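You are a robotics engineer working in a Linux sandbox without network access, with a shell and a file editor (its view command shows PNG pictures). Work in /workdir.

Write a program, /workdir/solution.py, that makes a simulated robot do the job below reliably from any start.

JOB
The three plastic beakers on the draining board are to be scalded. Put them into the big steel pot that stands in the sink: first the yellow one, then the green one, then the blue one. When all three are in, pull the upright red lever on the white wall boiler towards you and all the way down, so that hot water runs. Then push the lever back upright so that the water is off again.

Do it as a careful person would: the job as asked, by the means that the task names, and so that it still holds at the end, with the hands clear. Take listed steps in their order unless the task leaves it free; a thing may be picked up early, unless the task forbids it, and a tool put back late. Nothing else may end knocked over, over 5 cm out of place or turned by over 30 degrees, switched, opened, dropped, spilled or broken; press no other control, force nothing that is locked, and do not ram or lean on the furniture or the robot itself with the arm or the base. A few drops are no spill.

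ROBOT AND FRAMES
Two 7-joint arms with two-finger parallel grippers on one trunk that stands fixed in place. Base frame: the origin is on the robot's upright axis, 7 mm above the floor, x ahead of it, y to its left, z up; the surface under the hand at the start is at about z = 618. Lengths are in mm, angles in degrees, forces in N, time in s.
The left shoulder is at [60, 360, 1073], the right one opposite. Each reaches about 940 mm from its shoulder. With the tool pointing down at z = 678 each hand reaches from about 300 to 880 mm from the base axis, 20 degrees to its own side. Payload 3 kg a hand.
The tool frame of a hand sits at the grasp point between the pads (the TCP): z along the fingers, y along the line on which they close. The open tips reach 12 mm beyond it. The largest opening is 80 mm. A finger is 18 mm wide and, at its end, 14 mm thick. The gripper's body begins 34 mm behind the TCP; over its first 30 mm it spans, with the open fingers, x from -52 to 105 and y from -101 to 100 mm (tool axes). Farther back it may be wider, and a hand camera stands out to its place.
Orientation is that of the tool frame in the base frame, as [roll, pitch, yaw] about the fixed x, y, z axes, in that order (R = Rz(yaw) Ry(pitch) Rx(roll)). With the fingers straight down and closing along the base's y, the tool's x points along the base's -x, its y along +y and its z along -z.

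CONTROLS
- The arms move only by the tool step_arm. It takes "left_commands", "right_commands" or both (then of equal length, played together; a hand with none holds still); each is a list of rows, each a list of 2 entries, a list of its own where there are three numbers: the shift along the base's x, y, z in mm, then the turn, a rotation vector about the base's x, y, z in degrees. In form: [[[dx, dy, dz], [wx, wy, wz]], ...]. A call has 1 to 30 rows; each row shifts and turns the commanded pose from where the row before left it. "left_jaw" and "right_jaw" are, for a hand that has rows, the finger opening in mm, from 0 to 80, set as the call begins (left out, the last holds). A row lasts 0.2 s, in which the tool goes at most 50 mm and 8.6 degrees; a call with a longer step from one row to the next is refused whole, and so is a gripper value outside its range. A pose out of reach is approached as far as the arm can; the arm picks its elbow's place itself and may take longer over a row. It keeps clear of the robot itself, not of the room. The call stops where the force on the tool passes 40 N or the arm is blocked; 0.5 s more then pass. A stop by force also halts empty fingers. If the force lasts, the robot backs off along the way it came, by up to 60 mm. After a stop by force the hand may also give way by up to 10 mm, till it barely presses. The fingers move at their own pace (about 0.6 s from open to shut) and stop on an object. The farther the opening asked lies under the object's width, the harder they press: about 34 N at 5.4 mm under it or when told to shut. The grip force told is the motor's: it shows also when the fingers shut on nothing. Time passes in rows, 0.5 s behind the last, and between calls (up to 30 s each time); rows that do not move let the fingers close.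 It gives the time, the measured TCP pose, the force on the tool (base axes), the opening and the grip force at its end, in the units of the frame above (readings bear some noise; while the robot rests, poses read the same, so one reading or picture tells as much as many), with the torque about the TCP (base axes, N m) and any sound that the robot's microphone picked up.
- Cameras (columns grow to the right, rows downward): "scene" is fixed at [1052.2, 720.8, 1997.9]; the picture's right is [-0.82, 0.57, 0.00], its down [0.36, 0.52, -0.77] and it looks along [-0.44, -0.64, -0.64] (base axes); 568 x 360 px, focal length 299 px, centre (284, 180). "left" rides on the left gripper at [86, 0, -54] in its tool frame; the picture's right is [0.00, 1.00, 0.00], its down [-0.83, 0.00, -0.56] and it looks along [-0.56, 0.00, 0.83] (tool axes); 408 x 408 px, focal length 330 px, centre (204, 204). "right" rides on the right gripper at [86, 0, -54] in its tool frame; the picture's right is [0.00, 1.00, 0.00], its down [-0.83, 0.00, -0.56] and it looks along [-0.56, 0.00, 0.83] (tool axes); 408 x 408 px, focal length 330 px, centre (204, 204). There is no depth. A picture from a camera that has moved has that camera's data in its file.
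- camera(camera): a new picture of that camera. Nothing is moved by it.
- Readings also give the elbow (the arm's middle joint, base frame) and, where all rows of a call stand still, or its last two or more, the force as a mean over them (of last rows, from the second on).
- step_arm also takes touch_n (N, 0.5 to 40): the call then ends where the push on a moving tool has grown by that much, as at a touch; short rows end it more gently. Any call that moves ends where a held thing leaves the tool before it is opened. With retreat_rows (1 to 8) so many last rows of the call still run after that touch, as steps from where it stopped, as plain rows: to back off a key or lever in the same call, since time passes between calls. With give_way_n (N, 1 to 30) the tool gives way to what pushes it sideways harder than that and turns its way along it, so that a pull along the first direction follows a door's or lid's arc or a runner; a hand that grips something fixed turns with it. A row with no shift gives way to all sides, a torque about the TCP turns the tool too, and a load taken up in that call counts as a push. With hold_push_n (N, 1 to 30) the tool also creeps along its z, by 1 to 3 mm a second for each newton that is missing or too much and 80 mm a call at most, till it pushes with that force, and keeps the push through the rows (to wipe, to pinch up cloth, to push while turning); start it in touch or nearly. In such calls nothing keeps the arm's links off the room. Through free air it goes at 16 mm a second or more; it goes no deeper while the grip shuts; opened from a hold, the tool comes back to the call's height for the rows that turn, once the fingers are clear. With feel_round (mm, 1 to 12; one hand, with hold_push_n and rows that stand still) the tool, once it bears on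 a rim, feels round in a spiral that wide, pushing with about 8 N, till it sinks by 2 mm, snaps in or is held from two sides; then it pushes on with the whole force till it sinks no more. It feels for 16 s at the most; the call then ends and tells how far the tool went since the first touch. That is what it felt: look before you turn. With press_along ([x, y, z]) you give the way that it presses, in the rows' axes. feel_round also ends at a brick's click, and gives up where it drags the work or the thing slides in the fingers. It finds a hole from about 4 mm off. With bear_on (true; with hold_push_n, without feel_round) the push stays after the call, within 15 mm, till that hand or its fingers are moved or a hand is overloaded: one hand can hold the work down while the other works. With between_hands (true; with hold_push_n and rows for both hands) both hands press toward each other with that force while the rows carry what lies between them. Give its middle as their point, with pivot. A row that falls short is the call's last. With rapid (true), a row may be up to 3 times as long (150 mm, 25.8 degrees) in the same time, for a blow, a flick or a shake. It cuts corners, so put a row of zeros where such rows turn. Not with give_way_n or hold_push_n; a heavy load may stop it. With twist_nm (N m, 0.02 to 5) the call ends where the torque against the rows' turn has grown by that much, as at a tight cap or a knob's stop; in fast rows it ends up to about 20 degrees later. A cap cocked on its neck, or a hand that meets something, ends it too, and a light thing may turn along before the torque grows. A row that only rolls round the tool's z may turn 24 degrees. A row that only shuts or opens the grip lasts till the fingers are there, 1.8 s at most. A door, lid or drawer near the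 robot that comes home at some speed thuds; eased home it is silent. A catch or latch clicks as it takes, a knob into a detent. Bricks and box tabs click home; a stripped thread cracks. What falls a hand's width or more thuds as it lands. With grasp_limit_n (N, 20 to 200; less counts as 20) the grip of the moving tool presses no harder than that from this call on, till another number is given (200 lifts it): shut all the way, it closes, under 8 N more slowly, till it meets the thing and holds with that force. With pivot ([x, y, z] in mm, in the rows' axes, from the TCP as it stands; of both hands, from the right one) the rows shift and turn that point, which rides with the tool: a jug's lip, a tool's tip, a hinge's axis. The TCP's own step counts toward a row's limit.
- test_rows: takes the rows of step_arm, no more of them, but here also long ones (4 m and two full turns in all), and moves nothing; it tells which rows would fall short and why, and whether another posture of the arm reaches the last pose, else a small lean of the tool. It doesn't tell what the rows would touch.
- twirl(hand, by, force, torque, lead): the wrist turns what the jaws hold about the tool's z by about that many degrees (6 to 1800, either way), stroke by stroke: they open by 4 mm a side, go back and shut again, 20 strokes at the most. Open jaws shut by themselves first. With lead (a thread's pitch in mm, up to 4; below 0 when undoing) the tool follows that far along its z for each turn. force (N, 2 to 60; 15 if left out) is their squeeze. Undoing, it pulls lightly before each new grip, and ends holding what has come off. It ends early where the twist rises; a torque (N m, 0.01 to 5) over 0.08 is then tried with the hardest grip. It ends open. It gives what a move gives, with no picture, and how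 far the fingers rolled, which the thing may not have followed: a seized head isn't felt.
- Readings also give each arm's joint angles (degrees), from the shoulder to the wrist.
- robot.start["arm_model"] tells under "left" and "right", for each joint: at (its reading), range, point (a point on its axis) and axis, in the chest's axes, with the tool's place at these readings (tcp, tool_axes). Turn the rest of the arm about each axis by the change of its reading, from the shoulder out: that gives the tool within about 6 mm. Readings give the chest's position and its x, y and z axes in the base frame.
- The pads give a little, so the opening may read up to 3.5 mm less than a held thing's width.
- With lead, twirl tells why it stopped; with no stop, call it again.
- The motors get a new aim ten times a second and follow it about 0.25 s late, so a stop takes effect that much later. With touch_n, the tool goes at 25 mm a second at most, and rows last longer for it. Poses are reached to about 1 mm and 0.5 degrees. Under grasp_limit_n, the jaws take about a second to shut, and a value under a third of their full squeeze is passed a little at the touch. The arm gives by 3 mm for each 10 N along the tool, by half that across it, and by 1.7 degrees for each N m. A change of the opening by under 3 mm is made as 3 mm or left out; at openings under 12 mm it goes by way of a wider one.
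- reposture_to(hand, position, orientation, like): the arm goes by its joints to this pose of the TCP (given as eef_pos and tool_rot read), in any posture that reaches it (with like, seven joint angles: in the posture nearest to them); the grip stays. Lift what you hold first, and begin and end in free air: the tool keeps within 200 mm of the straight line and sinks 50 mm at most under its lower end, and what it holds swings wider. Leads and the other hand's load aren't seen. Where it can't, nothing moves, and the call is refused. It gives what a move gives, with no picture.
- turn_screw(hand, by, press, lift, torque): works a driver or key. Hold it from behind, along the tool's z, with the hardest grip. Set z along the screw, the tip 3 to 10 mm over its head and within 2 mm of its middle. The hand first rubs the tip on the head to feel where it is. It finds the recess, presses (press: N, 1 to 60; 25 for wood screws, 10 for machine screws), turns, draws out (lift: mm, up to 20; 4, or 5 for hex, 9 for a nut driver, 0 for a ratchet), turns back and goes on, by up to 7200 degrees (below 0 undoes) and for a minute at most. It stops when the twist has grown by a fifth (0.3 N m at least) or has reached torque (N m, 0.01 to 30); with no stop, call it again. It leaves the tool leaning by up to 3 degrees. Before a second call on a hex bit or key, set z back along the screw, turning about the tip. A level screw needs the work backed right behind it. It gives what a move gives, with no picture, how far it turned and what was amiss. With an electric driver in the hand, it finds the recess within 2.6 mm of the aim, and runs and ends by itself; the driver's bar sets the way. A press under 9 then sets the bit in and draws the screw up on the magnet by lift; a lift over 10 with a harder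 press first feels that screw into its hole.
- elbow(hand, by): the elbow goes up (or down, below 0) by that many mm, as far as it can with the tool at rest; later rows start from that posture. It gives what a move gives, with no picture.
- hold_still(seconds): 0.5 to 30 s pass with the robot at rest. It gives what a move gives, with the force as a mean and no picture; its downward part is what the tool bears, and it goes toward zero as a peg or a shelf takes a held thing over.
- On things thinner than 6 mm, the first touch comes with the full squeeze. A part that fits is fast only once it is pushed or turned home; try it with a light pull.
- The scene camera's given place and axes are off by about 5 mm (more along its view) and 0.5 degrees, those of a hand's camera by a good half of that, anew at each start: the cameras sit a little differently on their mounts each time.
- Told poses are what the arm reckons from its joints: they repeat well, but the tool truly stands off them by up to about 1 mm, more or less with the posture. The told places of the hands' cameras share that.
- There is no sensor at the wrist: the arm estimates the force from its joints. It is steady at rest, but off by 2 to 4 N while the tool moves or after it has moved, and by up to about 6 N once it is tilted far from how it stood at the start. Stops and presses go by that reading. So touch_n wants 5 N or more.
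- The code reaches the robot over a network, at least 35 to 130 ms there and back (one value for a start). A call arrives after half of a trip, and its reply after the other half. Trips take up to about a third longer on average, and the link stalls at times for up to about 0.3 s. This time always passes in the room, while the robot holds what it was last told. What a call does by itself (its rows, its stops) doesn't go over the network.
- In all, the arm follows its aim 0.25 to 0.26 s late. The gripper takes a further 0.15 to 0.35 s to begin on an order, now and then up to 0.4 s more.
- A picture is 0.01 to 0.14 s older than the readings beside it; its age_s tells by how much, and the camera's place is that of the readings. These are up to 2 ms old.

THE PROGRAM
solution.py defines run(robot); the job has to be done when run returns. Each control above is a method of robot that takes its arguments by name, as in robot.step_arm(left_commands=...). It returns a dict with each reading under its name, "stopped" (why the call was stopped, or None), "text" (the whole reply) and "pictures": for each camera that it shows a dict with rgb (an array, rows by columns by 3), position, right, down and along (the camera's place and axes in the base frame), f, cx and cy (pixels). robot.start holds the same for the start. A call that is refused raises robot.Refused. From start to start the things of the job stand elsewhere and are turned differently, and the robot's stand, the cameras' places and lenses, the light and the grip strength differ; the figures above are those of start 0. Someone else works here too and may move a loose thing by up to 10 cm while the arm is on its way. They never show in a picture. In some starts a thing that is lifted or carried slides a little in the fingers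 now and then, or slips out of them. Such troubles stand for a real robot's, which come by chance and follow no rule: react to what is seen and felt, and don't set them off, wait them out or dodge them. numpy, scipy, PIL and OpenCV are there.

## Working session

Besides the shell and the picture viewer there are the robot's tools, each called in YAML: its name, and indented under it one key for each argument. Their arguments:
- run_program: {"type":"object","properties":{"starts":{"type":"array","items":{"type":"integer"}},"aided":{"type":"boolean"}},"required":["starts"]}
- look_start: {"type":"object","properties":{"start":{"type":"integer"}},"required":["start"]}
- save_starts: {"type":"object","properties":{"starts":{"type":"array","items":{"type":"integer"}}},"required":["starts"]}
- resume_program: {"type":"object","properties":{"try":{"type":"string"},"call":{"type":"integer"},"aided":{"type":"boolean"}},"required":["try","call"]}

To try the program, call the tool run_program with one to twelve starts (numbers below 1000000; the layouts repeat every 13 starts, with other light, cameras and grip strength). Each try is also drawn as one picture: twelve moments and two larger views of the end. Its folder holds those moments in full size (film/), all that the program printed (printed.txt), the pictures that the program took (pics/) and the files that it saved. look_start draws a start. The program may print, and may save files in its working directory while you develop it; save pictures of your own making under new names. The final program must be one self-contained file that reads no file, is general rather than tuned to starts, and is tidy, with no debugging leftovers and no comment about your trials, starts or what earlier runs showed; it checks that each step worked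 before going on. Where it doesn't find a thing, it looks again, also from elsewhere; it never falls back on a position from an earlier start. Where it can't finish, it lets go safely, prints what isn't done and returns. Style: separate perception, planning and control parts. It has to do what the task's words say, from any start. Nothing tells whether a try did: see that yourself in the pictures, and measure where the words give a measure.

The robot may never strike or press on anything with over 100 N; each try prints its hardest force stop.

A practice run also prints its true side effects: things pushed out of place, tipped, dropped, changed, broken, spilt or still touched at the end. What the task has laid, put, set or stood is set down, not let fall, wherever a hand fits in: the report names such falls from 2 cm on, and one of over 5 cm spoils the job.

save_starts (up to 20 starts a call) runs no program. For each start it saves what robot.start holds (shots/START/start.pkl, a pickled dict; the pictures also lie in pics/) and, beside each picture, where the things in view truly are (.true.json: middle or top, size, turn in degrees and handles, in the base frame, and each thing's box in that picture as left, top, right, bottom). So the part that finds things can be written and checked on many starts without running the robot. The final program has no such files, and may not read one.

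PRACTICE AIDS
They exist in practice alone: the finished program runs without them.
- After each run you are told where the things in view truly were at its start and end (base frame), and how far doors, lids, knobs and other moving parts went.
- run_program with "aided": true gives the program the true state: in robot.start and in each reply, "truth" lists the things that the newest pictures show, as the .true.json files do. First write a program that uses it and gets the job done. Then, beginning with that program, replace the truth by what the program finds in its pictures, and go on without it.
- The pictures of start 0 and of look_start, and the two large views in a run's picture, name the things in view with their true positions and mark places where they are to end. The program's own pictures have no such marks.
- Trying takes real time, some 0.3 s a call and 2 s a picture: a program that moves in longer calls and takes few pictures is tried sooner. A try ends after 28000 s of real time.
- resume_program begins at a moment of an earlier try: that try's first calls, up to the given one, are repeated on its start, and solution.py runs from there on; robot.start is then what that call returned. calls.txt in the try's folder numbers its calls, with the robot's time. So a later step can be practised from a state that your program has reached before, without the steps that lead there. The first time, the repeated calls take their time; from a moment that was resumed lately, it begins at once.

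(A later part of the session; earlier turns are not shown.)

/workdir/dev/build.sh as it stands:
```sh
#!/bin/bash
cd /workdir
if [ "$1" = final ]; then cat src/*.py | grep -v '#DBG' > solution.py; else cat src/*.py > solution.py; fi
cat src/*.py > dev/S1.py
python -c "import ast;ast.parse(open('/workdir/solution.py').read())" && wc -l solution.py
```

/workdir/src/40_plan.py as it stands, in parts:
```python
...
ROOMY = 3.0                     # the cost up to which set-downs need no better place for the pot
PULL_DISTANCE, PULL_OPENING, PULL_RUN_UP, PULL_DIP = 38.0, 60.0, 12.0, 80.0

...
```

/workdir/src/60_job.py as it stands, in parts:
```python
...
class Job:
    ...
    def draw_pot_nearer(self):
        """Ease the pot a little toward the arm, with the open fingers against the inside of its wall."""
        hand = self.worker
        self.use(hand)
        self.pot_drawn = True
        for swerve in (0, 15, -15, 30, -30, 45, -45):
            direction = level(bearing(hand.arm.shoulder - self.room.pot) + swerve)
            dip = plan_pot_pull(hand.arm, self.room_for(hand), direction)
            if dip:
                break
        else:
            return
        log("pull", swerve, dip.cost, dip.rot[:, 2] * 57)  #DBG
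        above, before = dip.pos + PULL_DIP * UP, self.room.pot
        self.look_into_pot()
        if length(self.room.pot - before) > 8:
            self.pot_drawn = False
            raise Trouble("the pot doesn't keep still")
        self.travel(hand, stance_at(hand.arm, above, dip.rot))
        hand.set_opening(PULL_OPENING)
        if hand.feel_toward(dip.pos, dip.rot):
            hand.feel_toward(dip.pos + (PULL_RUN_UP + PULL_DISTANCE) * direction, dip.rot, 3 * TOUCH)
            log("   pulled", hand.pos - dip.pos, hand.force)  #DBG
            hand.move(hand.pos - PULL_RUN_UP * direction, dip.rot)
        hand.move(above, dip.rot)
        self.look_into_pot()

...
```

```bash
cd /workdir && sed -i 's/38.0, 60.0, 12.0, 80.0/38.0, 60.0, 12.0, 65.0/' src/40_plan.py && sed -i 's/for swerve in (0, 15, -15, 30, -30, 45, -45):/for swerve in sorted(range(-48, 49, 4), key=abs):/' src/60_job.py && dev/build.sh && python dev/fake.py 27 82 | cut -c1-300; grep -E '^plan|pull' /tmp/dry.log | head -20 | cut -c1-200
```

```text
1805 solution.py
27 312s cpu 19 ['1.0', '0.5', '0.3'] ['pull 32 1.74 [  0.   0. -57.]', 'no view left [ 819.3  378.3 1487.4]', 'no view left [ 819.3  378.3 1487.4]']
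82 311s cpu 29 ['14.4', '5.0', '2.8'] ['pull 32 2.09 [  0.   0. -57.]', 'no view left [ 856.9  280.6 1500.2]', 'no view left [ 856.9  280.6 1500.2]', 'no view left [ 856.9  280.6 1500.2]', 'no view left [ 856.9  280.6 1500.2]']
plan 137.6 [-21.4  59.4 168.7   4.4  -4.   20.9   1.  -11.6]
pull 32 2.09 [  0.   0. -57.]
pulled [-45.7 -20.2  -0. ] [0. 0. 0.]
plan 15.9 [33.7 -1.3 36.1 10.2 -5.2 17.9  1.  26.3]
plan 14.4 [39.3 -6.  40.4  8.6 -7.4 18.   1.  -9.9] gap [5.3] [ 12.   76.8  -0.2  48.3 -47.3  37.4  85.7]
plan 5.6 [-22.9  59.3 191.7   7.7  -0.    7.2   1.  -14.7]
plan 5.0 [ -28.6   58.6 -165.     8.     0.3   -4.     1.     1.5] gap [6.3] [  11.7   80.8   -0.2   40.   -23.1   52.  -141. ]
plan 2.8 [ -38.2  -25.4 -166.6    7.     1.5    6.3   -1.    -2.4]
plan 2.8 [ -38.3  -25.4 -166.3    7.2    1.4    5.8   -1.    -2.7] gap [6.] [  11.3   78.6   -0.2   39.2   -3.9   61.  -153.4]
```

run_program:
  starts: [14,23,27,82,0,2]
  aided: true

```text
start 14: the program ran to its end; ended at 335 s after 171 calls; force stops 0; side effects: none; picture: runs/029_start14/film.png
truly, at the start (base frame, mm): beaker middle [484.0, -350.0, 954.0], turned -41.0 degrees; beaker middle [551.0, -242.0, 954.0], turned -41.0 degrees; beaker middle [899.0, 27.0, 954.0], turned 136.0 degrees; boiler tap middle [538.0, -561.0, 1496.0], turned to 0.0 degrees (shut 0.0, open 60.0); pot sink mixer spout middle [665.0, -707.0, 1278.0], turned to -18.0 degrees (shut -80.0, open 80.0); pot sink hot tap middle [725.0, -687.0, 1145.0], turned to 0.0 degrees (shut 0.0, open 120.0); paper scrap middle [620.0, -300.0, 916.0], its own corners [[659.0, -361.0, 919.0], [683.0, -322.0, 923.0], [578.0, -250.0, 915.0], [577.0, -286.0, 904.0]], 48% lying open; carton flap middle [877.0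, -593.0, 1092.0], turned to 4.0 degrees (shut 0.0, open 170.0); carton flap middle [918.0, -545.0, 1096.0], turned to 12.0 degrees (shut 0.0, open 170.0)
truly, at the end (base frame, mm): beaker middle [461.0, -592.0, 693.0], turned -41.0 degrees; beaker middle [550.0, -593.0, 691.0], turned -118.0 degrees; beaker middle [483.0, -675.0, 695.0], turned 60.0 degrees; boiler tap middle [538.0, -561.0, 1496.0], turned to 0.0 degrees (shut 0.0, open 60.0); pot sink mixer spout middle [665.0, -707.0, 1278.0], turned to -18.0 degrees (shut -80.0, open 80.0); pot sink hot tap middle [725.0, -687.0, 1145.0], turned to 0.0 degrees (shut 0.0, open 120.0); pot sink cold tap middle [620.0, -807.0, 1145.0], turned to 0.0 degrees (shut 0.0, open 120.0)
truly, parts that move: boiler tap turns from 0 (shut) to 60 (open) degrees: 0 at the start, 0 to 60 on the way, 0 at the end; pot sink mixer spout turns from -80 (shut) to 80 (open) degrees: -18 at the start, -18 to -18 on the way, -18 at the end; pot sink hot tap turns from 0 (shut) to 120 (open) degrees: 0 at the start, 0 to 0 on the way, 0 at the end; carton flap turns from 0 (shut) to 170 (open) degrees: 4 at the start, 4 to 4 on the way, 4 at the end; carton flap turns from 0 (shut) to 170 (open) degrees: 12 at the start, 12 to 12 on the way, 12 at the end; pot sink cold tap turns from 0 (shut) to 120 (open) degrees: 0 at the start, 0 to 0 on the way, 0 at the end; carton flap turns from 0 (shut) to 170 (open) degrees: 4 at the start, 4 to 28 on the way, 4 at the end; boiler stop valve turns from 0 (shut) to 90 (open) degrees: 90 at the start, 90 to 90 on the way, 90 at the end

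start 23: the program ran to its end; ended at 370 s after 175 calls; force stops 1, the hardest at 48 N; side effects: none; picture: runs/029_start23/film.png
truly, at the start (base frame, mm): beaker middle [689.0, -147.0, 937.0], turned 5.0 degrees; stock pot top [904.0, -334.0, 626.0], turned 5.0 degrees; beaker middle [659.0, -24.0, 937.0], turned 4.0 degrees; beaker middle [723.0, 421.0, 937.0], turned -5.0 degrees; boiler tap middle [879.0, -256.0, 1479.0], turned to 0.0 degrees (shut 0.0, open 60.0); boiler power key middle [964.0, -312.0, 1449.0], slid to -0.0 (shut 0.0, open 2.0)
truly, at the end (base frame, mm): beaker middle [923.0, -341.0, 677.0], turned -49.0 degrees; beaker middle [842.0, -379.0, 677.0], turned 0.0 degrees; beaker middle [866.0, -277.0, 674.0], turned -73.0 degrees; boiler tap middle [879.0, -256.0, 1479.0], turned to -0.0 degrees (shut 0.0, open 60.0)
truly, parts that move: boiler tap turns from 0 (shut) to 60 (open) degrees: 0 at the start, 0 to 60 on the way, -0 at the end; boiler power key slides from 0 (shut) to 2 (open) mm: -0 at the start, -0 to -0 on the way, -0 at the end; pot sink mixer spout turns from -80 (shut) to 80 (open) degrees: -18 at the start, -18 to -18 on the way, -18 at the end; pot sink cold tap turns from 0 (shut) to 120 (open) degrees: 0 at the start, 0 to 0 on the way, 0 at the end; carton flap turns from 0 (shut) to 170 (open) degrees: 4 at the start, 4 to 12 on the way, 12 at the end; carton flap turns from 0 (shut) to 170 (open) degrees: 12 at the start, 12 to 12 on the way, 12 at the end; carton flap turns from 0 (shut) to 170 (open) degrees: 16 at the start, 16 to 16 on the way, 16 at the end; carton flap turns from 0 (shut) to 170 (open) degrees: 6 at the start, 6 to 6 on the way, 6 at the end

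start 27: the program ran to its end; ended at 439 s after 214 calls; force stops 0; side effects: beaker was let fall 2 cm into its place; picture: runs/029_start27/film.png
truly, at the start (base frame, mm): beaker middle [608.0, 324.0, 940.0], turned 49.0 degrees; stock pot top [893.0, 340.0, 629.0], turned 49.0 degrees; beaker middle [501.0, 391.0, 940.0], turned 49.0 degrees; beaker middle [231.0, 739.0, 940.0], turned -134.0 degrees; boiler tap middle [819.0, 378.0, 1481.0], turned to 0.0 degrees (shut 0.0, open 60.0); boiler power key middle [920.0, 398.0, 1452.0], slid to -0.0 (shut 0.0, open 2.0); paper scrap middle [559.0, 460.0, 902.0], its own corners [[620.0, 499.0, 904.0], [580.0, 523.0, 909.0], [509.0, 418.0, 901.0], [544.0, 417.0, 890.0]], 48% lying open; pot sink mixer spout middle [965.0, 505.0, 1264.0], turned to -18.0 degrees (shut -80.0, open 80.0)
truly, at the end (base frame, mm): beaker middle [856.0, 394.0, 678.0], turned -27.0 degrees; beaker middle [906.0, 324.0, 680.0], turned -14.0 degrees; beaker middle [807.0, 317.0, 677.0], turned 37.0 degrees; boiler tap middle [819.0, 378.0, 1481.0], turned to 0.0 degrees (shut 0.0, open 60.0); torn paper towel middle [373.0, 572.0, 897.0], its own corners [[422.0, 389.0, 898.0], [562.0, 545.0, 891.0], [326.0, 752.0, 918.0], [185.0, 598.0, 892.0]], 100% lying open; paper scrap middle [569.0, 470.0, 897.0], its own corners [[630.0, 486.0, 890.0], [583.0, 530.0, 894.0], [515.0, 429.0, 903.0], [548.0, 428.0, 890.0]], 36% lying open
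truly, parts that move: boiler tap turns from 0 (shut) to 60 (open) degrees: 0 at the start, 0 to 60 on the way, 0 at the end; boiler power key slides from 0 (shut) to 2 (open) mm: -0 at the start, -0 to -0 on the way, -0 at the end; pot sink mixer spout turns from -80 (shut) to 80 (open) degrees: -18 at the start, -18 to -18 on the way, -18 at the end; pot sink hot tap turns from 0 (shut) to 120 (open) degrees: 0 at the start, 0 to 0 on the way, 0 at the end; carton flap turns from 0 (shut) to 170 (open) degrees: 4 at the start, 4 to 4 on the way, 4 at the end; pot sink cold tap turns from 0 (shut) to 120 (open) degrees: 0 at the start, 0 to 0 on the way, 0 at the end; carton flap turns from 0 (shut) to 170 (open) degrees: 12 at the start, 12 to 12 on the way, 12 at the end; carton flap turns from 0 (shut) to 170 (open) degrees: 16 at the start, 16 to 16 on the way, 16 at the end

start 82: the program ran to its end; ended at 641 s after 293 calls; force stops 0; side effects: beaker was let fall 5 cm into its place; beaker was let fall 5 cm into its place; picture: runs/029_start82/film.png
truly, at the start (base frame, mm): beaker middle [642.0, 247.0, 953.0], turned 43.0 degrees; stock pot top [926.0, 235.0, 642.0], turned 43.0 degrees; beaker middle [541.0, 324.0, 953.0], turned 43.0 degrees; beaker middle [314.0, 687.0, 953.0], turned -126.0 degrees; boiler tap middle [857.0, 280.0, 1494.0], turned to 0.0 degrees (shut 0.0, open 60.0); paper scrap middle [606.0, 387.0, 915.0], its own corners [[670.0, 420.0, 917.0], [633.0, 447.0, 921.0], [552.0, 350.0, 914.0], [587.0, 346.0, 903.0]], 48% lying open; boiler power key middle [959.0, 290.0, 1464.0], slid to -0.0 (shut 0.0, open 2.0); pot sink mixer spout middle [1015.0, 392.0, 1277.0], turned to -18.0 degrees (shut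 -80.0, open 80.0); torn paper towel middle [432.0, 516.0, 910.0], its own corners [[463.0, 330.0, 910.0], [617.0, 471.0, 904.0], [402.0, 699.0, 931.0], [247.0, 560.0, 905.0]], 100% lying open
truly, at the end (base frame, mm): beaker middle [863.0, 284.0, 690.0], turned 34.0 degrees; beaker middle [627.0, 301.0, 953.0], turned 13.0 degrees; beaker middle [314.0, 687.0, 953.0], turned -126.0 degrees; boiler tap middle [857.0, 280.0, 1494.0], turned to 0.0 degrees (shut 0.0, open 60.0); torn paper towel middle [432.0, 516.0, 910.0], its own corners [[463.0, 330.0, 910.0], [617.0, 471.0, 904.0], [402.0, 699.0, 931.0], [247.0, 560.0, 905.0]], 100% lying open; wiper paper roll middle [506.0, 744.0, 1005.0], turned 43.0 degrees
truly, parts that move: boiler tap turns from 0 (shut) to 60 (open) degrees: 0 at the start, 0 to 0 on the way, 0 at the end; boiler power key slides from 0 (shut) to 2 (open) mm: -0 at the start, -0 to -0 on the way, -0 at the end; pot sink mixer spout turns from -80 (shut) to 80 (open) degrees: -18 at the start, -18 to -18 on the way, -18 at the end; pot sink hot tap turns from 0 (shut) to 120 (open) degrees: 0 at the start, 0 to 0 on the way, 0 at the end; carton flap turns from 0 (shut) to 170 (open) degrees: 4 at the start, 4 to 4 on the way, 4 at the end; pot sink cold tap turns from 0 (shut) to 120 (open) degrees: 0 at the start, 0 to 0 on the way, 0 at the end; carton flap turns from 0 (shut) to 170 (open) degrees: 12 at the start, 12 to 12 on the way, 12 at the end; carton flap turns from 0 (shut) to 170 (open) degrees: 16 at the start, 16 to 16 on the way, 16 at the end

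start 0: the program ran to its end; ended at 323 s after 177 calls; force stops 0; side effects: none; picture: runs/029_start0/film.png
truly, at the start (base frame, mm): beaker middle [612.0, -166.0, 939.0], turned -1.0 degrees; stock pot top [809.0, -373.0, 628.0], turned -1.0 degrees; beaker middle [594.0, -41.0, 939.0], turned -1.0 degrees; beaker middle [608.0, 387.0, 939.0], turned -73.0 degrees; boiler tap middle [790.0, -292.0, 1480.0], turned to 0.0 degrees (shut 0.0, open 60.0); pot sink mixer spout middle [981.0, -321.0, 1263.0], turned to -18.0 degrees (shut -80.0, open 80.0); wiper paper roll middle [861.0, 285.0, 991.0], turned -1.0 degrees
truly, at the end (base frame, mm): beaker middle [847.0, -398.0, 679.0], turned -24.0 degrees; beaker middle [757.0, -399.0, 679.0], turned -20.0 degrees; beaker middle [787.0, -312.0, 676.0], turned -168.0 degrees; boiler tap middle [790.0, -292.0, 1480.0], turned to 0.0 degrees (shut 0.0, open 60.0)
truly, parts that move: boiler tap turns from 0 (shut) to 60 (open) degrees: 0 at the start, 0 to 60 on the way, 0 at the end; pot sink mixer spout turns from -80 (shut) to 80 (open) degrees: -18 at the start, -18 to -18 on the way, -18 at the end; pot sink hot tap turns from 0 (shut) to 120 (open) degrees: 0 at the start, 0 to 0 on the way, 0 at the end; pot sink cold tap turns from 0 (shut) to 120 (open) degrees: 0 at the start, 0 to 0 on the way, 0 at the end; carton flap turns from 0 (shut) to 170 (open) degrees: 4 at the start, 4 to 4 on the way, 4 at the end; boiler stop valve turns from 0 (shut) to 90 (open) degrees: 90 at the start, 90 to 90 on the way, 90 at the end; carton flap turns from 0 (shut) to 170 (open) degrees: 4 at the start, 4 to 4 on the way, 4 at the end; carton flap turns from 0 (shut) to 170 (open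) degrees: 12 at the start, 12 to 12 on the way, 12 at the end

start 2: the program ran to its end; ended at 341 s after 169 calls; force stops 1, the hardest at 40 N; side effects: none; picture: runs/029_start2/film.png
truly, at the start (base frame, mm): beaker middle [665.0, -106.0, 942.0], turned 6.0 degrees; stock pot top [885.0, -287.0, 631.0], turned 6.0 degrees; beaker middle [631.0, 16.0, 942.0], turned 6.0 degrees; beaker middle [579.0, 433.0, 942.0], turned -177.0 degrees; boiler tap middle [857.0, -209.0, 1484.0], turned to 0.0 degrees (shut 0.0, open 60.0); boiler power key middle [944.0, -263.0, 1454.0], slid to -0.0 (shut 0.0, open 2.0); wiper paper roll middle [856.0, 372.0, 994.0], turned 6.0 degrees; torn paper towel middle [660.0, 235.0, 899.0], its own corners [[572.0, 68.0, 900.0], [781.0, 88.0, 893.0], [747.0, 399.0, 920.0], [539.0, 382.0, 894.0]], 100% lying open
truly, at the end (base frame, mm): beaker middle [926.0, -303.0, 682.0], turned -24.0 degrees; beaker middle [880.0, -230.0, 679.0], turned -19.0 degrees; beaker middle [843.0, -312.0, 682.0], turned 127.0 degrees; boiler tap middle [857.0, -209.0, 1484.0], turned to -0.0 degrees (shut 0.0, open 60.0)
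truly, parts that move: boiler tap turns from 0 (shut) to 60 (open) degrees: 0 at the start, 0 to 60 on the way, -0 at the end; boiler power key slides from 0 (shut) to 2 (open) mm: -0 at the start, -0 to -0 on the way, -0 at the end; pot sink mixer spout turns from -80 (shut) to 80 (open) degrees: -18 at the start, -18 to -18 on the way, -18 at the end; pot sink cold tap turns from 0 (shut) to 120 (open) degrees: 0 at the start, 0 to 0 on the way, 0 at the end; carton flap turns from 0 (shut) to 170 (open) degrees: 4 at the start, 4 to 10 on the way, 10 at the end; carton flap turns from 0 (shut) to 170 (open) degrees: 4 at the start, 4 to 4 on the way, 4 at the end; carton flap turns from 0 (shut) to 170 (open) degrees: 12 at the start, 12 to 12 on the way, 12 at the end; carton flap turns from 0 (shut) to 170 (open) degrees: 28 at the start, 28 to 28 on the way, 28 at the end
```

```bash
cd /workdir && ls && ls runs | tail -20 && wc -l src/*.py && cat runs/029_start82/printed.txt | cut -c1-220
```

```text
dev
pics
runs
shots
solution.py
src
start0
022_start0
023_start0
024_start0
025_start0
026_start0
027_start0
028_start0
028_start15
028_start2
028_start27
028_start3
028_start5
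028_start8
028_start84
029_start0
029_start14
029_start2
029_start23
029_start27
029_start82
  148 src/10_head.py
    8 src/15_debug.py
  457 src/20_see.py
  206 src/30_arm.py
  346 src/40_plan.py
  135 src/50_control.py
  505 src/60_job.py
 1805 total
first left [919.6 236.  642.1] Sink(origin=array([984. , 198.9, 902.6]), heading=43.31492318510939) {'yellow': array([642.1, 246. , 902.6]), 'green': array([542.5, 323.3, 902.6]), 'blue': array([305.1, 654.6, 902.6])}
   elbow [ -9.2 -36.2  -6.8 118.3  -4.   97.6   4.7] want [-20.  -35.9  -0.  118.3  -0.   97.5  -0. ] got [-19.9 -35.9   0.  118.4  -0.1  97.4   0. ] [ 0.   0.  -0.2]
   elbow [ -8.5 -36.2  -7.2 118.2  -4.2  98.    5. ] want [-19.9 -35.7   0.  118.3  -0.   97.7   0. ] got [-20.2 -35.7   0.2 118.2   0.   97.8  -0.1] [0.  0.2 0.3]
   elbow [ -5.   32.3   8.8  66.2  -2.3  79.  -35.4] want [  0.9  32.1   0.   66.1   2.5  79.  -37.5] got [  0.4  31.9   0.7  66.4   2.2  78.9 -37.5] [-0.5  0.4  0.3]
   pot [921.1 237.4 644.5] 0.72 2.0
survey [921.1 237.4 644.5] Sink(origin=array([985.7, 202.1, 905. ]), heading=43.37272922909267)
found yellow [640.6 246.3 955.3] True
plan 142.7 [ -7.6  54.4 186.5   6.5  -8.1  29.5   1.  -20.2]
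pull 32 1.94 [  0.   0. -57.]
   pot [921.2 237.5 644.7] 0.7 1.0
   in pot {}
   pulled [-44.3 -18.5  -0.5] [ 2.2  1.9 -0.5]
   pot [894.4 217.6 644.7] 0.7 1.0
   in pot {}
plan 19.2 [-25.3  66.4 165.2   7.2  -0.6  17.3   1.   -8.5]
   elbow [ 26.1  13.6 -14.5  91.2   7.9  75.2  93.1] want [13.2 13.2  0.1 91.3  4.4 74.9 95.3] got [15.5 13.2 -2.5 91.3  4.9 75.1 94.8] [ 0.   0.8 -0.5]
   again [643.1 244.3 955.3] shift [ 2.6 -2.   0. ]
   paper 119.46 0.05
   again [643.7 245.2 955.3] shift [0.6 0.9 0. ]
   lifted left 5.4 [-2.2  0.  -1.7] [   2.1    5.7   13.4  116.9   -8.2   50.  -169.7]
   elbow [   6.7   52.6    8.7   45.5  -18.5   74.6 -180.3] want [  10.8   52.2   -0.2   45.9  -11.2   73.8 -182.5] got [   9.1   52.3    3.6   45.7  -14.3   74.1 -181.5] [ 0.1 -0.3 -0.5]
   hold [1.8 0.8 4.7] [-1.4 -0.3 -0.2] 5.4
   pot [897.9 218.2 644.3] 0.8 0.37
   plan 21.6 [-26.6  66.2 165.7   6.7  -1.   17.2   1.   -9. ] gap [3.] [  10.3   74.9   -0.2   46.3  -13.6   52.3 -176.8]
   stop: stopped in row 25 (left hand): the arm was blocked; the commanded pose [864.7 244.3 768.2] [-2.3  1.   1.2] 5.4
   stop: stopped in row 3 (left hand): the arm was blocked (forearm on somethin [867.1 245.1 768.3] [-1.9 -0.5  1.9] 5.4
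   down [ 5.   1.9 14. ] [-1.9 -0.5  1.9] 5.4
TROUBLE the yellow beaker didn't come down to its place
   hold [0.  1.2 0.2] [ 0.  -0.7  0.1] 5.4
   stop: stopped in row 8 (left hand): the force on the tool changed by as much [638.3 213.6 995.9] [-1.6 -0.2  2.1] 5.4
   down [-0.1 -0.6 -3. ] [-1.6 -0.2  2.1] 5.4
   elbow [ 17.5  34.1 -11.   74.    6.4  71.7  -3.1] want [ 9.7 33.7 -0.  73.9 -0.1 71.5  0.2] got [11.1 33.5 -1.9 74.2  1.  71.3 -0.5] [-0.1  0.   0.4]
   pot [895.4 217.5 644.5] 0.7 1.0
   in pot {}
found yellow [640.7 245.3 955.3] True
plan 23.0 [-16.1  65.9 170.2   8.   -4.   21.    1.   -9.5]
   again [644.4 244.6 955.3] shift [ 3.6 -0.7  0. ]
   lifted left 4.7 [-1.6 -0.6 -0.7] [  20.7    5.3   -5.6  117.7   -6.5   48.3 -170.8]
   hold [0.2 0.6 6.3] [-0.7 -0.1 -0.1] 3.4
   pot [897.6 217.5 644.2] 0.8 0.41
   plan 23.0 [-15.1  69.5 168.1   8.8  -3.8  20.4   1.   -9.7] gap [4.8] [  10.5   73.6   -0.2   49.3  -18.4   47.3 -170.7]
   stop: stopped in row 22 (left hand): the arm was blocked (forearm on somethi [873.3 243.1 786.6] [-0.4 -0.4  1. ] 2.9
   stop: stopped in row 5 (left hand): the arm was blocked (forearm on somethin [878.2 243.2 788.1] [-0.1 -0.2  2.9] 2.9
   stop: stopped in row 6 (left hand): the arm was blocked (forearm on somethin [879.8 243.1 787.5] [-1.4  0.6  1.6] 2.9
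   down [ 9.7  1.1 29.1] [-1.4  0.6  1.6] 2.9
TROUBLE the yellow beaker didn't come down to its place
   hold [ 0.4  1.2 -2.2] [-0.  -0.9  0.1] 2.9
   stop: stopped in row 9 (left hand): the force on the tool changed by as much [639.2 213.8 995.2] [-1.6  0.1  2.2] 2.9
   down [ 0.2  0.2 -3. ] [-1.6  0.1  2.2] 2.9
   elbow [ 23.7  34.7 -19.5  74.   11.2  72.3  -5.2] want [ 9.8 33.4 -0.  74.1 -0.4 71.6  0.6] got [ 9.8 33.4  0.1 74.  -0.6 71.8  0.6] [ 0.2 -0.2  0.2]
   pot [895.7 217.3 644.4] 0.7 1.0
   in pot {}
found yellow [642.1 246.2 955.3] True
plan 23.9 [-41.6  58.  177.6   6.4   5.7  20.6   1.  -15.6]
   again [644.9 246.  955.3] shift [ 2.8 -0.2  0. ]
   lifted left 3.2 [-0.1 -0.5  0.4] [  20.7    3.    -5.8  122.8   -8.4   39.2 -169.3]
   hold [-1.6  3.6  7.6] [-0.2 -1.8  0.1] 3.2
   pot [898.3 217.9 644.1] 0.79 0.39
   plan 23.6 [-41.6  57.1 178.5   5.3   5.7  19.8   1.  -14.3] gap [5.1] [  11.1   75.8   -0.2   43.9  -15.7   53.6 -162.8]
   stop: stopped in row 25 (left hand): the arm was blocked (forearm on somethi [869.7 236.3 779. ] [-1.1  0.8  0.9] 2.9
   stop: stopped in row 4 (left hand): the arm was blocked (forearm on somethin [871.  236.9 778.6] [-1.3  0.   0.7] 2.9
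   down [ 5.4  2.2 18. ] [-1.3  0.   0.7] 2.9
   elbow [ 29.5  36.6 -28.5  73.4  17.4  73.1  -9.1] want [ 9.6 33.5 -0.  73.9  0.  71.5 -0.5] got [ 9.5 33.7  0.2 73.6 -0.2 71.9 -0.2] [-0.2  0.3  0.1]
   pot [893.6 218.4 644.3] 0.69 1.0
   in pot {'yellow': (array([-33.9,  64.9,   0.2]), True)}
found green [539.7 322.9 955.3] True
plan 7.6 [44.2 -8.  39.4  5.  -6.9 12.8  1.  24.4]
   again [543.2 321.8 955.3] shift [ 3.6 -1.1  0. ]
   paper -0.15 0.87
   again [544.  326.9 955.3] shift [0.7 5.1 0. ]
   paper -1.86 0.84
   unhooked True 2.3
   again [544.4 327.4 955.3] shift [0.4 0.5 0. ]
   elbow [-18.7 -24.   26.7 149.  -15.5  39.6  77.8] want [  8.2 -21.1   0.2 147.9 -30.5  43.5  88.7] got [  6.9 -21.1   1.5 147.9 -29.9  43.3  88.2] [-0.1 -0.1 -0.1]
   again [539.7 321.3 955.3] shift [-4.7 -6.1  0. ]
   lifted left 5.9 [ 0.7 -0.1 -0.2] [  5.6 -20.4   2.3 147.6 -30.5  42.7  88.8]
   hold [3.2 0.7 0.7] [-1.5 -0.3  0.7] 5.9
   pot [896.8 217.3 644.3] 0.78 0.31
   plan 6.4 [43.6 -8.8 35.6  7.3 -7.8  5.5 -1.  -2.8] gap [9.1] [ 11.6  84.7  -0.2  36.2 -40.5  36.9  74.7]
   stop: stopped in row 8 (left hand): the arm was blocked (forearm on somethin [913.  223.4 850. ] [0.4 0.1 0.3] 5.9
   stop: stopped in row 4 (left hand): the arm was blocked (forearm on somethin [918.4 224.9 863.7] [-0.2 -0.2 -0.1] 5.9
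   stop: stopped in row 6 (left hand): the force on the tool changed by as much [917.8 226.8 850.8] [2.1 0.8 1.5] 5.9
   stop: stopped in row 3 (left hand): the arm was blocked (forearm on somethin [918.7 227.  849.7] [0.9 0.2 1.2] 5.9
   down [  8.7   4.4 103.5] [0.9 0.2 1.2] 5.9
TROUBLE the green beaker didn't come down to its place
   hold [-4.  -0.6  2.8] [ 2.7  0.4 -1.3] 5.6
   stop: stopped in row 8 (left hand): the force on the tool changed by as much [512.7 337.1 996.5] [0.3 0.1 1.1] 5.6
   down [ 0.  -0.3 -1.9] [0.3 0.1 1.1] 5.6
   pot [893.4 218.5 644.5] 0.7 1.0
   in pot {'yellow': (array([-32.6,  64.9,   0. ]), True)}
found green [538.  322.6 955.3] True
plan 6.9 [34.9 -4.9 34.8  8.3 -5.4 -2.3  1.  24.4]
   elbow [-19.1 -25.6  28.1 150.  -14.   39.9  77.6] want [  9.1 -22.4   0.2 148.9 -30.8  44.2  89.7] got [  7.8 -22.5   1.5 148.9 -30.2  44.1  89.4] [0.1 0.2 0.5]
   again [537.2 320.7 955.3] shift [-0.8 -2.   0. ]
   lifted left 5.0 [ 0.  -0.4  0.5] [  6.6 -20.8   1.4 147.9 -29.8  43.2  88. ]
   hold [-0.6  2.2  4.2] [ 1.1 -1.1 -0.4] 4.0
   pot [897.2 217.2 644.4] 0.88 0.28
   plan 6.7 [32.9 -5.6 34.   7.9 -4.9  3.6 -1.  -1.4] gap [7.1] [ 11.5  83.5  -0.2  37.  -32.7  39.3  66.3]
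   stop: stopped in row 11 (left hand): the arm was blocked; the commanded pose [907.3 225.3 833.2] [-1.   0.4  1. ] 4.0
   stop: stopped in row 5 (left hand): the arm was blocked; the commanded pose  [911.3 225.  835.3] [-2.6 -0.5  1.6] 4.0
   stop: stopped in row 5 (left hand): the arm was blocked (forearm on somethin [914.9 223.6 838.8] [-1.6 -0.3  0.6] 4.0
   stop: stopped in row 5 (left hand): the arm was blocked (forearm on somethin [918.7 223.7 840.6] [-0.1  0.1  2.2] 4.0
   stop: stopped in row 5 (left hand): the arm was blocked (forearm on somethin [921.3 224.4 842.1] [-1.2 -0.9  1.3] 4.0
   stop: stopped in row 4 (left hand): the arm was blocked; the commanded pose  [921.4 225.9 840.8] [-0.2 -1.3  1.3] 4.0
   down [16.7  1.1 94. ] [-0.2 -1.3  1.3] 4.0
TROUBLE the green beaker didn't come down to its place
   hold [ 0.4 -0.6  0.8] [ 0.   0.4 -0.1] 4.0
   stop: stopped in row 8 (left hand): the force on the tool changed by as much [510.2 336.4 996.4] [-1.  -1.   2.3] 4.0
   down [ 0.1 -0.3 -3.4] [-1.  -1.   2.3] 4.0
   pot [893.5 218.5 644.6] 0.71 1.0
   in pot {'yellow': (array([-32.9,  64.9,  -0. ]), True)}
found green [535.7 321.6 955.3] True
plan 6.7 [ 45.2 -15.1  37.5   5.6  -8.4   7.5   1.   23.3]
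   elbow [-20.  -26.1  28.8 150.1 -11.3  40.   75.8] want [  9.  -22.6   0.2 148.9 -29.   44.2  88.8] got [  7.4 -22.7   1.7 149.1 -28.4  43.8  88.2] [-0.1  0.  -0.2]
   again [535.1 319.2 955.3] shift [-0.7 -2.3  0. ]
   lifted left 3.1 [ 0.5 -0.1 -0.2] [  6.2 -21.    1.8 148.  -28.3  43.2  87.2]
   hold [-1.5  1.3  4.3] [ 1.6 -0.6 -0.6] 3.1
   pot [897.3 217.2 644.5] 0.86 0.33
   plan 7.4 [33.4 -3.6 32.5  8.7 -5.8  4.8 -1.  -2.1] gap [7.5] [ 11.4  83.5  -0.2  36.8 -31.8  39.9  63.8]
   stop: stopped in row 10 (left hand): the arm was blocked; the commanded pose [904.5 226.5 831.9] [ 0.4 -0.4  2.1] 3.1
   stop: stopped in row 5 (left hand): the arm was blocked (forearm on somethin [908.4 226.7 833.8] [-0.2  0.5  1.2] 3.1
   stop: stopped in row 4 (left hand): the arm was blocked (forearm on somethin [910.5 226.3 835.6] [-0.4  0.5  1. ] 3.1
   down [ 5.9  0.3 87.2] [-0.4  0.5  1. ] 3.1
TROUBLE the green beaker didn't come down to its place
   hold [-0.9 -2.   1.1] [ 0.8  1.3 -0.4] 3.1
   stop: stopped in row 9 (left hand): the force on the tool changed by as much [508.3 335.3 996.7] [1.7 0.4 0.7] 3.1
   down [ 0.2 -0.1 -3.1] [1.7 0.4 0.7] 3.1
   pot [893.4 218.3 644.6] 0.7 1.0
   in pot {'yellow': (array([-33.2,  64.8,  -0.1]), True)}
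found green [532.1 321.5 955.3] True
plan 7.3 [44.2  4.7 34.7  8.9 -6.5 12.9  1.  24.8]
   elbow [-21.4 -27.6  30.9 151.1 -11.8  39.6  76.3] want [  9.7 -23.4   0.2 149.7 -31.6  44.6  90.8] got [  8.3 -23.5   1.5 149.8 -30.8  44.3  90.1] [0.3 0.3 0.4]
   again [532.2 319.4 955.3] shift [ 0.  -2.1  0. ]
   lifted left 4.1 [ 0.  -0.2 -1.2] [  7.  -21.5   1.5 148.6 -30.5  43.3  89. ]
   hold [-1.7  0.  12.4] [ 3.5  0.5 -1.5] 2.5
   pot [896.9 217.8 644.6] 0.78 0.28
   plan 6.8 [ 40.7  -7.1  34.4   7.   -7.8   0.1  -1.  -18.4] gap [8.] [ 11.4  83.7  -0.2  36.3 -32.   39.5  66.6]
   stop: stopped in row 10 (left hand): the arm was blocked (forearm on somethi [906.6 224.4 833. ] [ 0.9 -0.4  0.3] 2.5
   stop: stopped in row 5 (left hand): the arm was blocked (forearm on somethin [910.6 224.8 835.2] [ 0.3 -0.2  0.5] 2.5
   stop: stopped in row 4 (left hand): the arm was blocked (forearm on somethin [912.1 224.1 836.6] [ 1.  -1.2  0.6] 2.5
   down [ 5.7 -0.4 86.4] [ 1.  -1.2  0.6] 2.5
TROUBLE the green beaker didn't come down to its place
   hold [-2.9 -1.2  4.8] [ 2.3  0.8 -0.9] 2.2
   stop: stopped in row 9 (left hand): the force on the tool changed by as much [ 505.5  335.6 1007.1] [ 0.  -0.6  0.6] 2.2
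   down [ 0.3 -0.  -3.3] [ 0.  -0.6  0.6] 2.2
   pot [893.7 218.5 644.7] 0.7 1.0
   in pot {'yellow': (array([-33.8,  64.8,  -0.2]), True)}
found green [532.6 319.5 955.3] True
plan 6.4 [35.5 -4.3 34.2  8.6 -5.5  3.   1.  23.9]
   elbow [-20.3 -26.7  29.7 150.6 -11.5  40.1  76.2] want [  9.6 -22.9   0.2 149.3 -30.   44.6  89.8] got [  8.1 -23.    1.6 149.4 -29.2  44.1  89.1] [ 0.3 -0.4  0.2]
   again [531.9 317.3 955.3] shift [-0.8 -2.2  0. ]
   lifted left 4.3 [-0.4  0.4 -1.2] [  6.8 -21.8   1.7 148.9 -29.4  43.   88.2]
   hold [1.7 1.3 0.4] [-0.8 -0.7  0.4] 4.1
   pot [897.4 217.4 644.5] 0.82 0.26
   plan 6.9 [33.9 -4.3 32.1  9.3 -5.8  2.3  1.  21.1] gap [7.4] [ 11.5  83.4  -0.2  38.3 -38.   37.5  68.5]
   stop: stopped in row 8 (left hand): the arm was blocked; the commanded pose  [908.7 225.3 843.6] [-0.8 -0.1 -0.4] 4.1
   stop: stopped in row 4 (left hand): the arm was blocked (forearm on somethin [910.6 224.7 845.6] [-0.3 -1.1  0.7] 4.1
   down [  5.   -0.3 101.5] [-0.3 -1.1  0.7] 4.1
TROUBLE the green beaker didn't come down to its place
   hold [-1.7 -0.1 -4.3] [-0.2 -0.2  0.1] 3.4
   stop: stopped in row 3 (left hand): the force on the tool changed by as much [504.6 333.  996.6] [ 0.1 -1.7  1.7] 3.4
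   down [-0.2 -0.4  5.1] [ 0.1 -1.7  1.7] 3.4
   pot [893.8 218.2 644.7] 0.7 1.0
   in pot {'yellow': (array([-32.9,  65.3,  -0.2]), True)}
found green [533.9 322.5 955.3] True
plan 6.4 [ 39.3 -14.   39.1   4.1  -6.    5.5   1.   25.7]
   elbow [-18.5 -26.4  28.  150.7 -15.6  40.1  79.4] want [  9.8 -23.    0.2 149.4 -32.6  44.9  91.7] got [  8.3 -23.    1.6 149.5 -31.9  44.3  91.1] [ 0.5 -0.2  0.1]
   again [533.8 320.1 955.3] shift [-0.1 -2.4  0. ]
   lifted left 4.1 [ 0.  -1.2 -0.8] [  6.8 -21.4   1.6 148.8 -32.3  43.   90.4]
   stop: stopped in row 6 (left hand): the held thing left the tool; the comman [ 659.4  292.4 1049.7] [-0.1 -0.1  0.2] 0.0
TROUBLE the arm was stopped on its way
Not done, as the arm was stopped on its way: putting the green beaker into the pot; putting the blue beaker into the pot; checking the pot; turning the water on and off
   elbow [  8.6 -38.4 -17.6 117.9 -10.8  99.1  12.9] want [-20.  -35.8  -0.  118.3   0.1  97.6  -0. ] got [-20.2 -35.8   0.1 118.3   0.1  97.6  -0.1] [ 0.3  0.1 -0.5]
```

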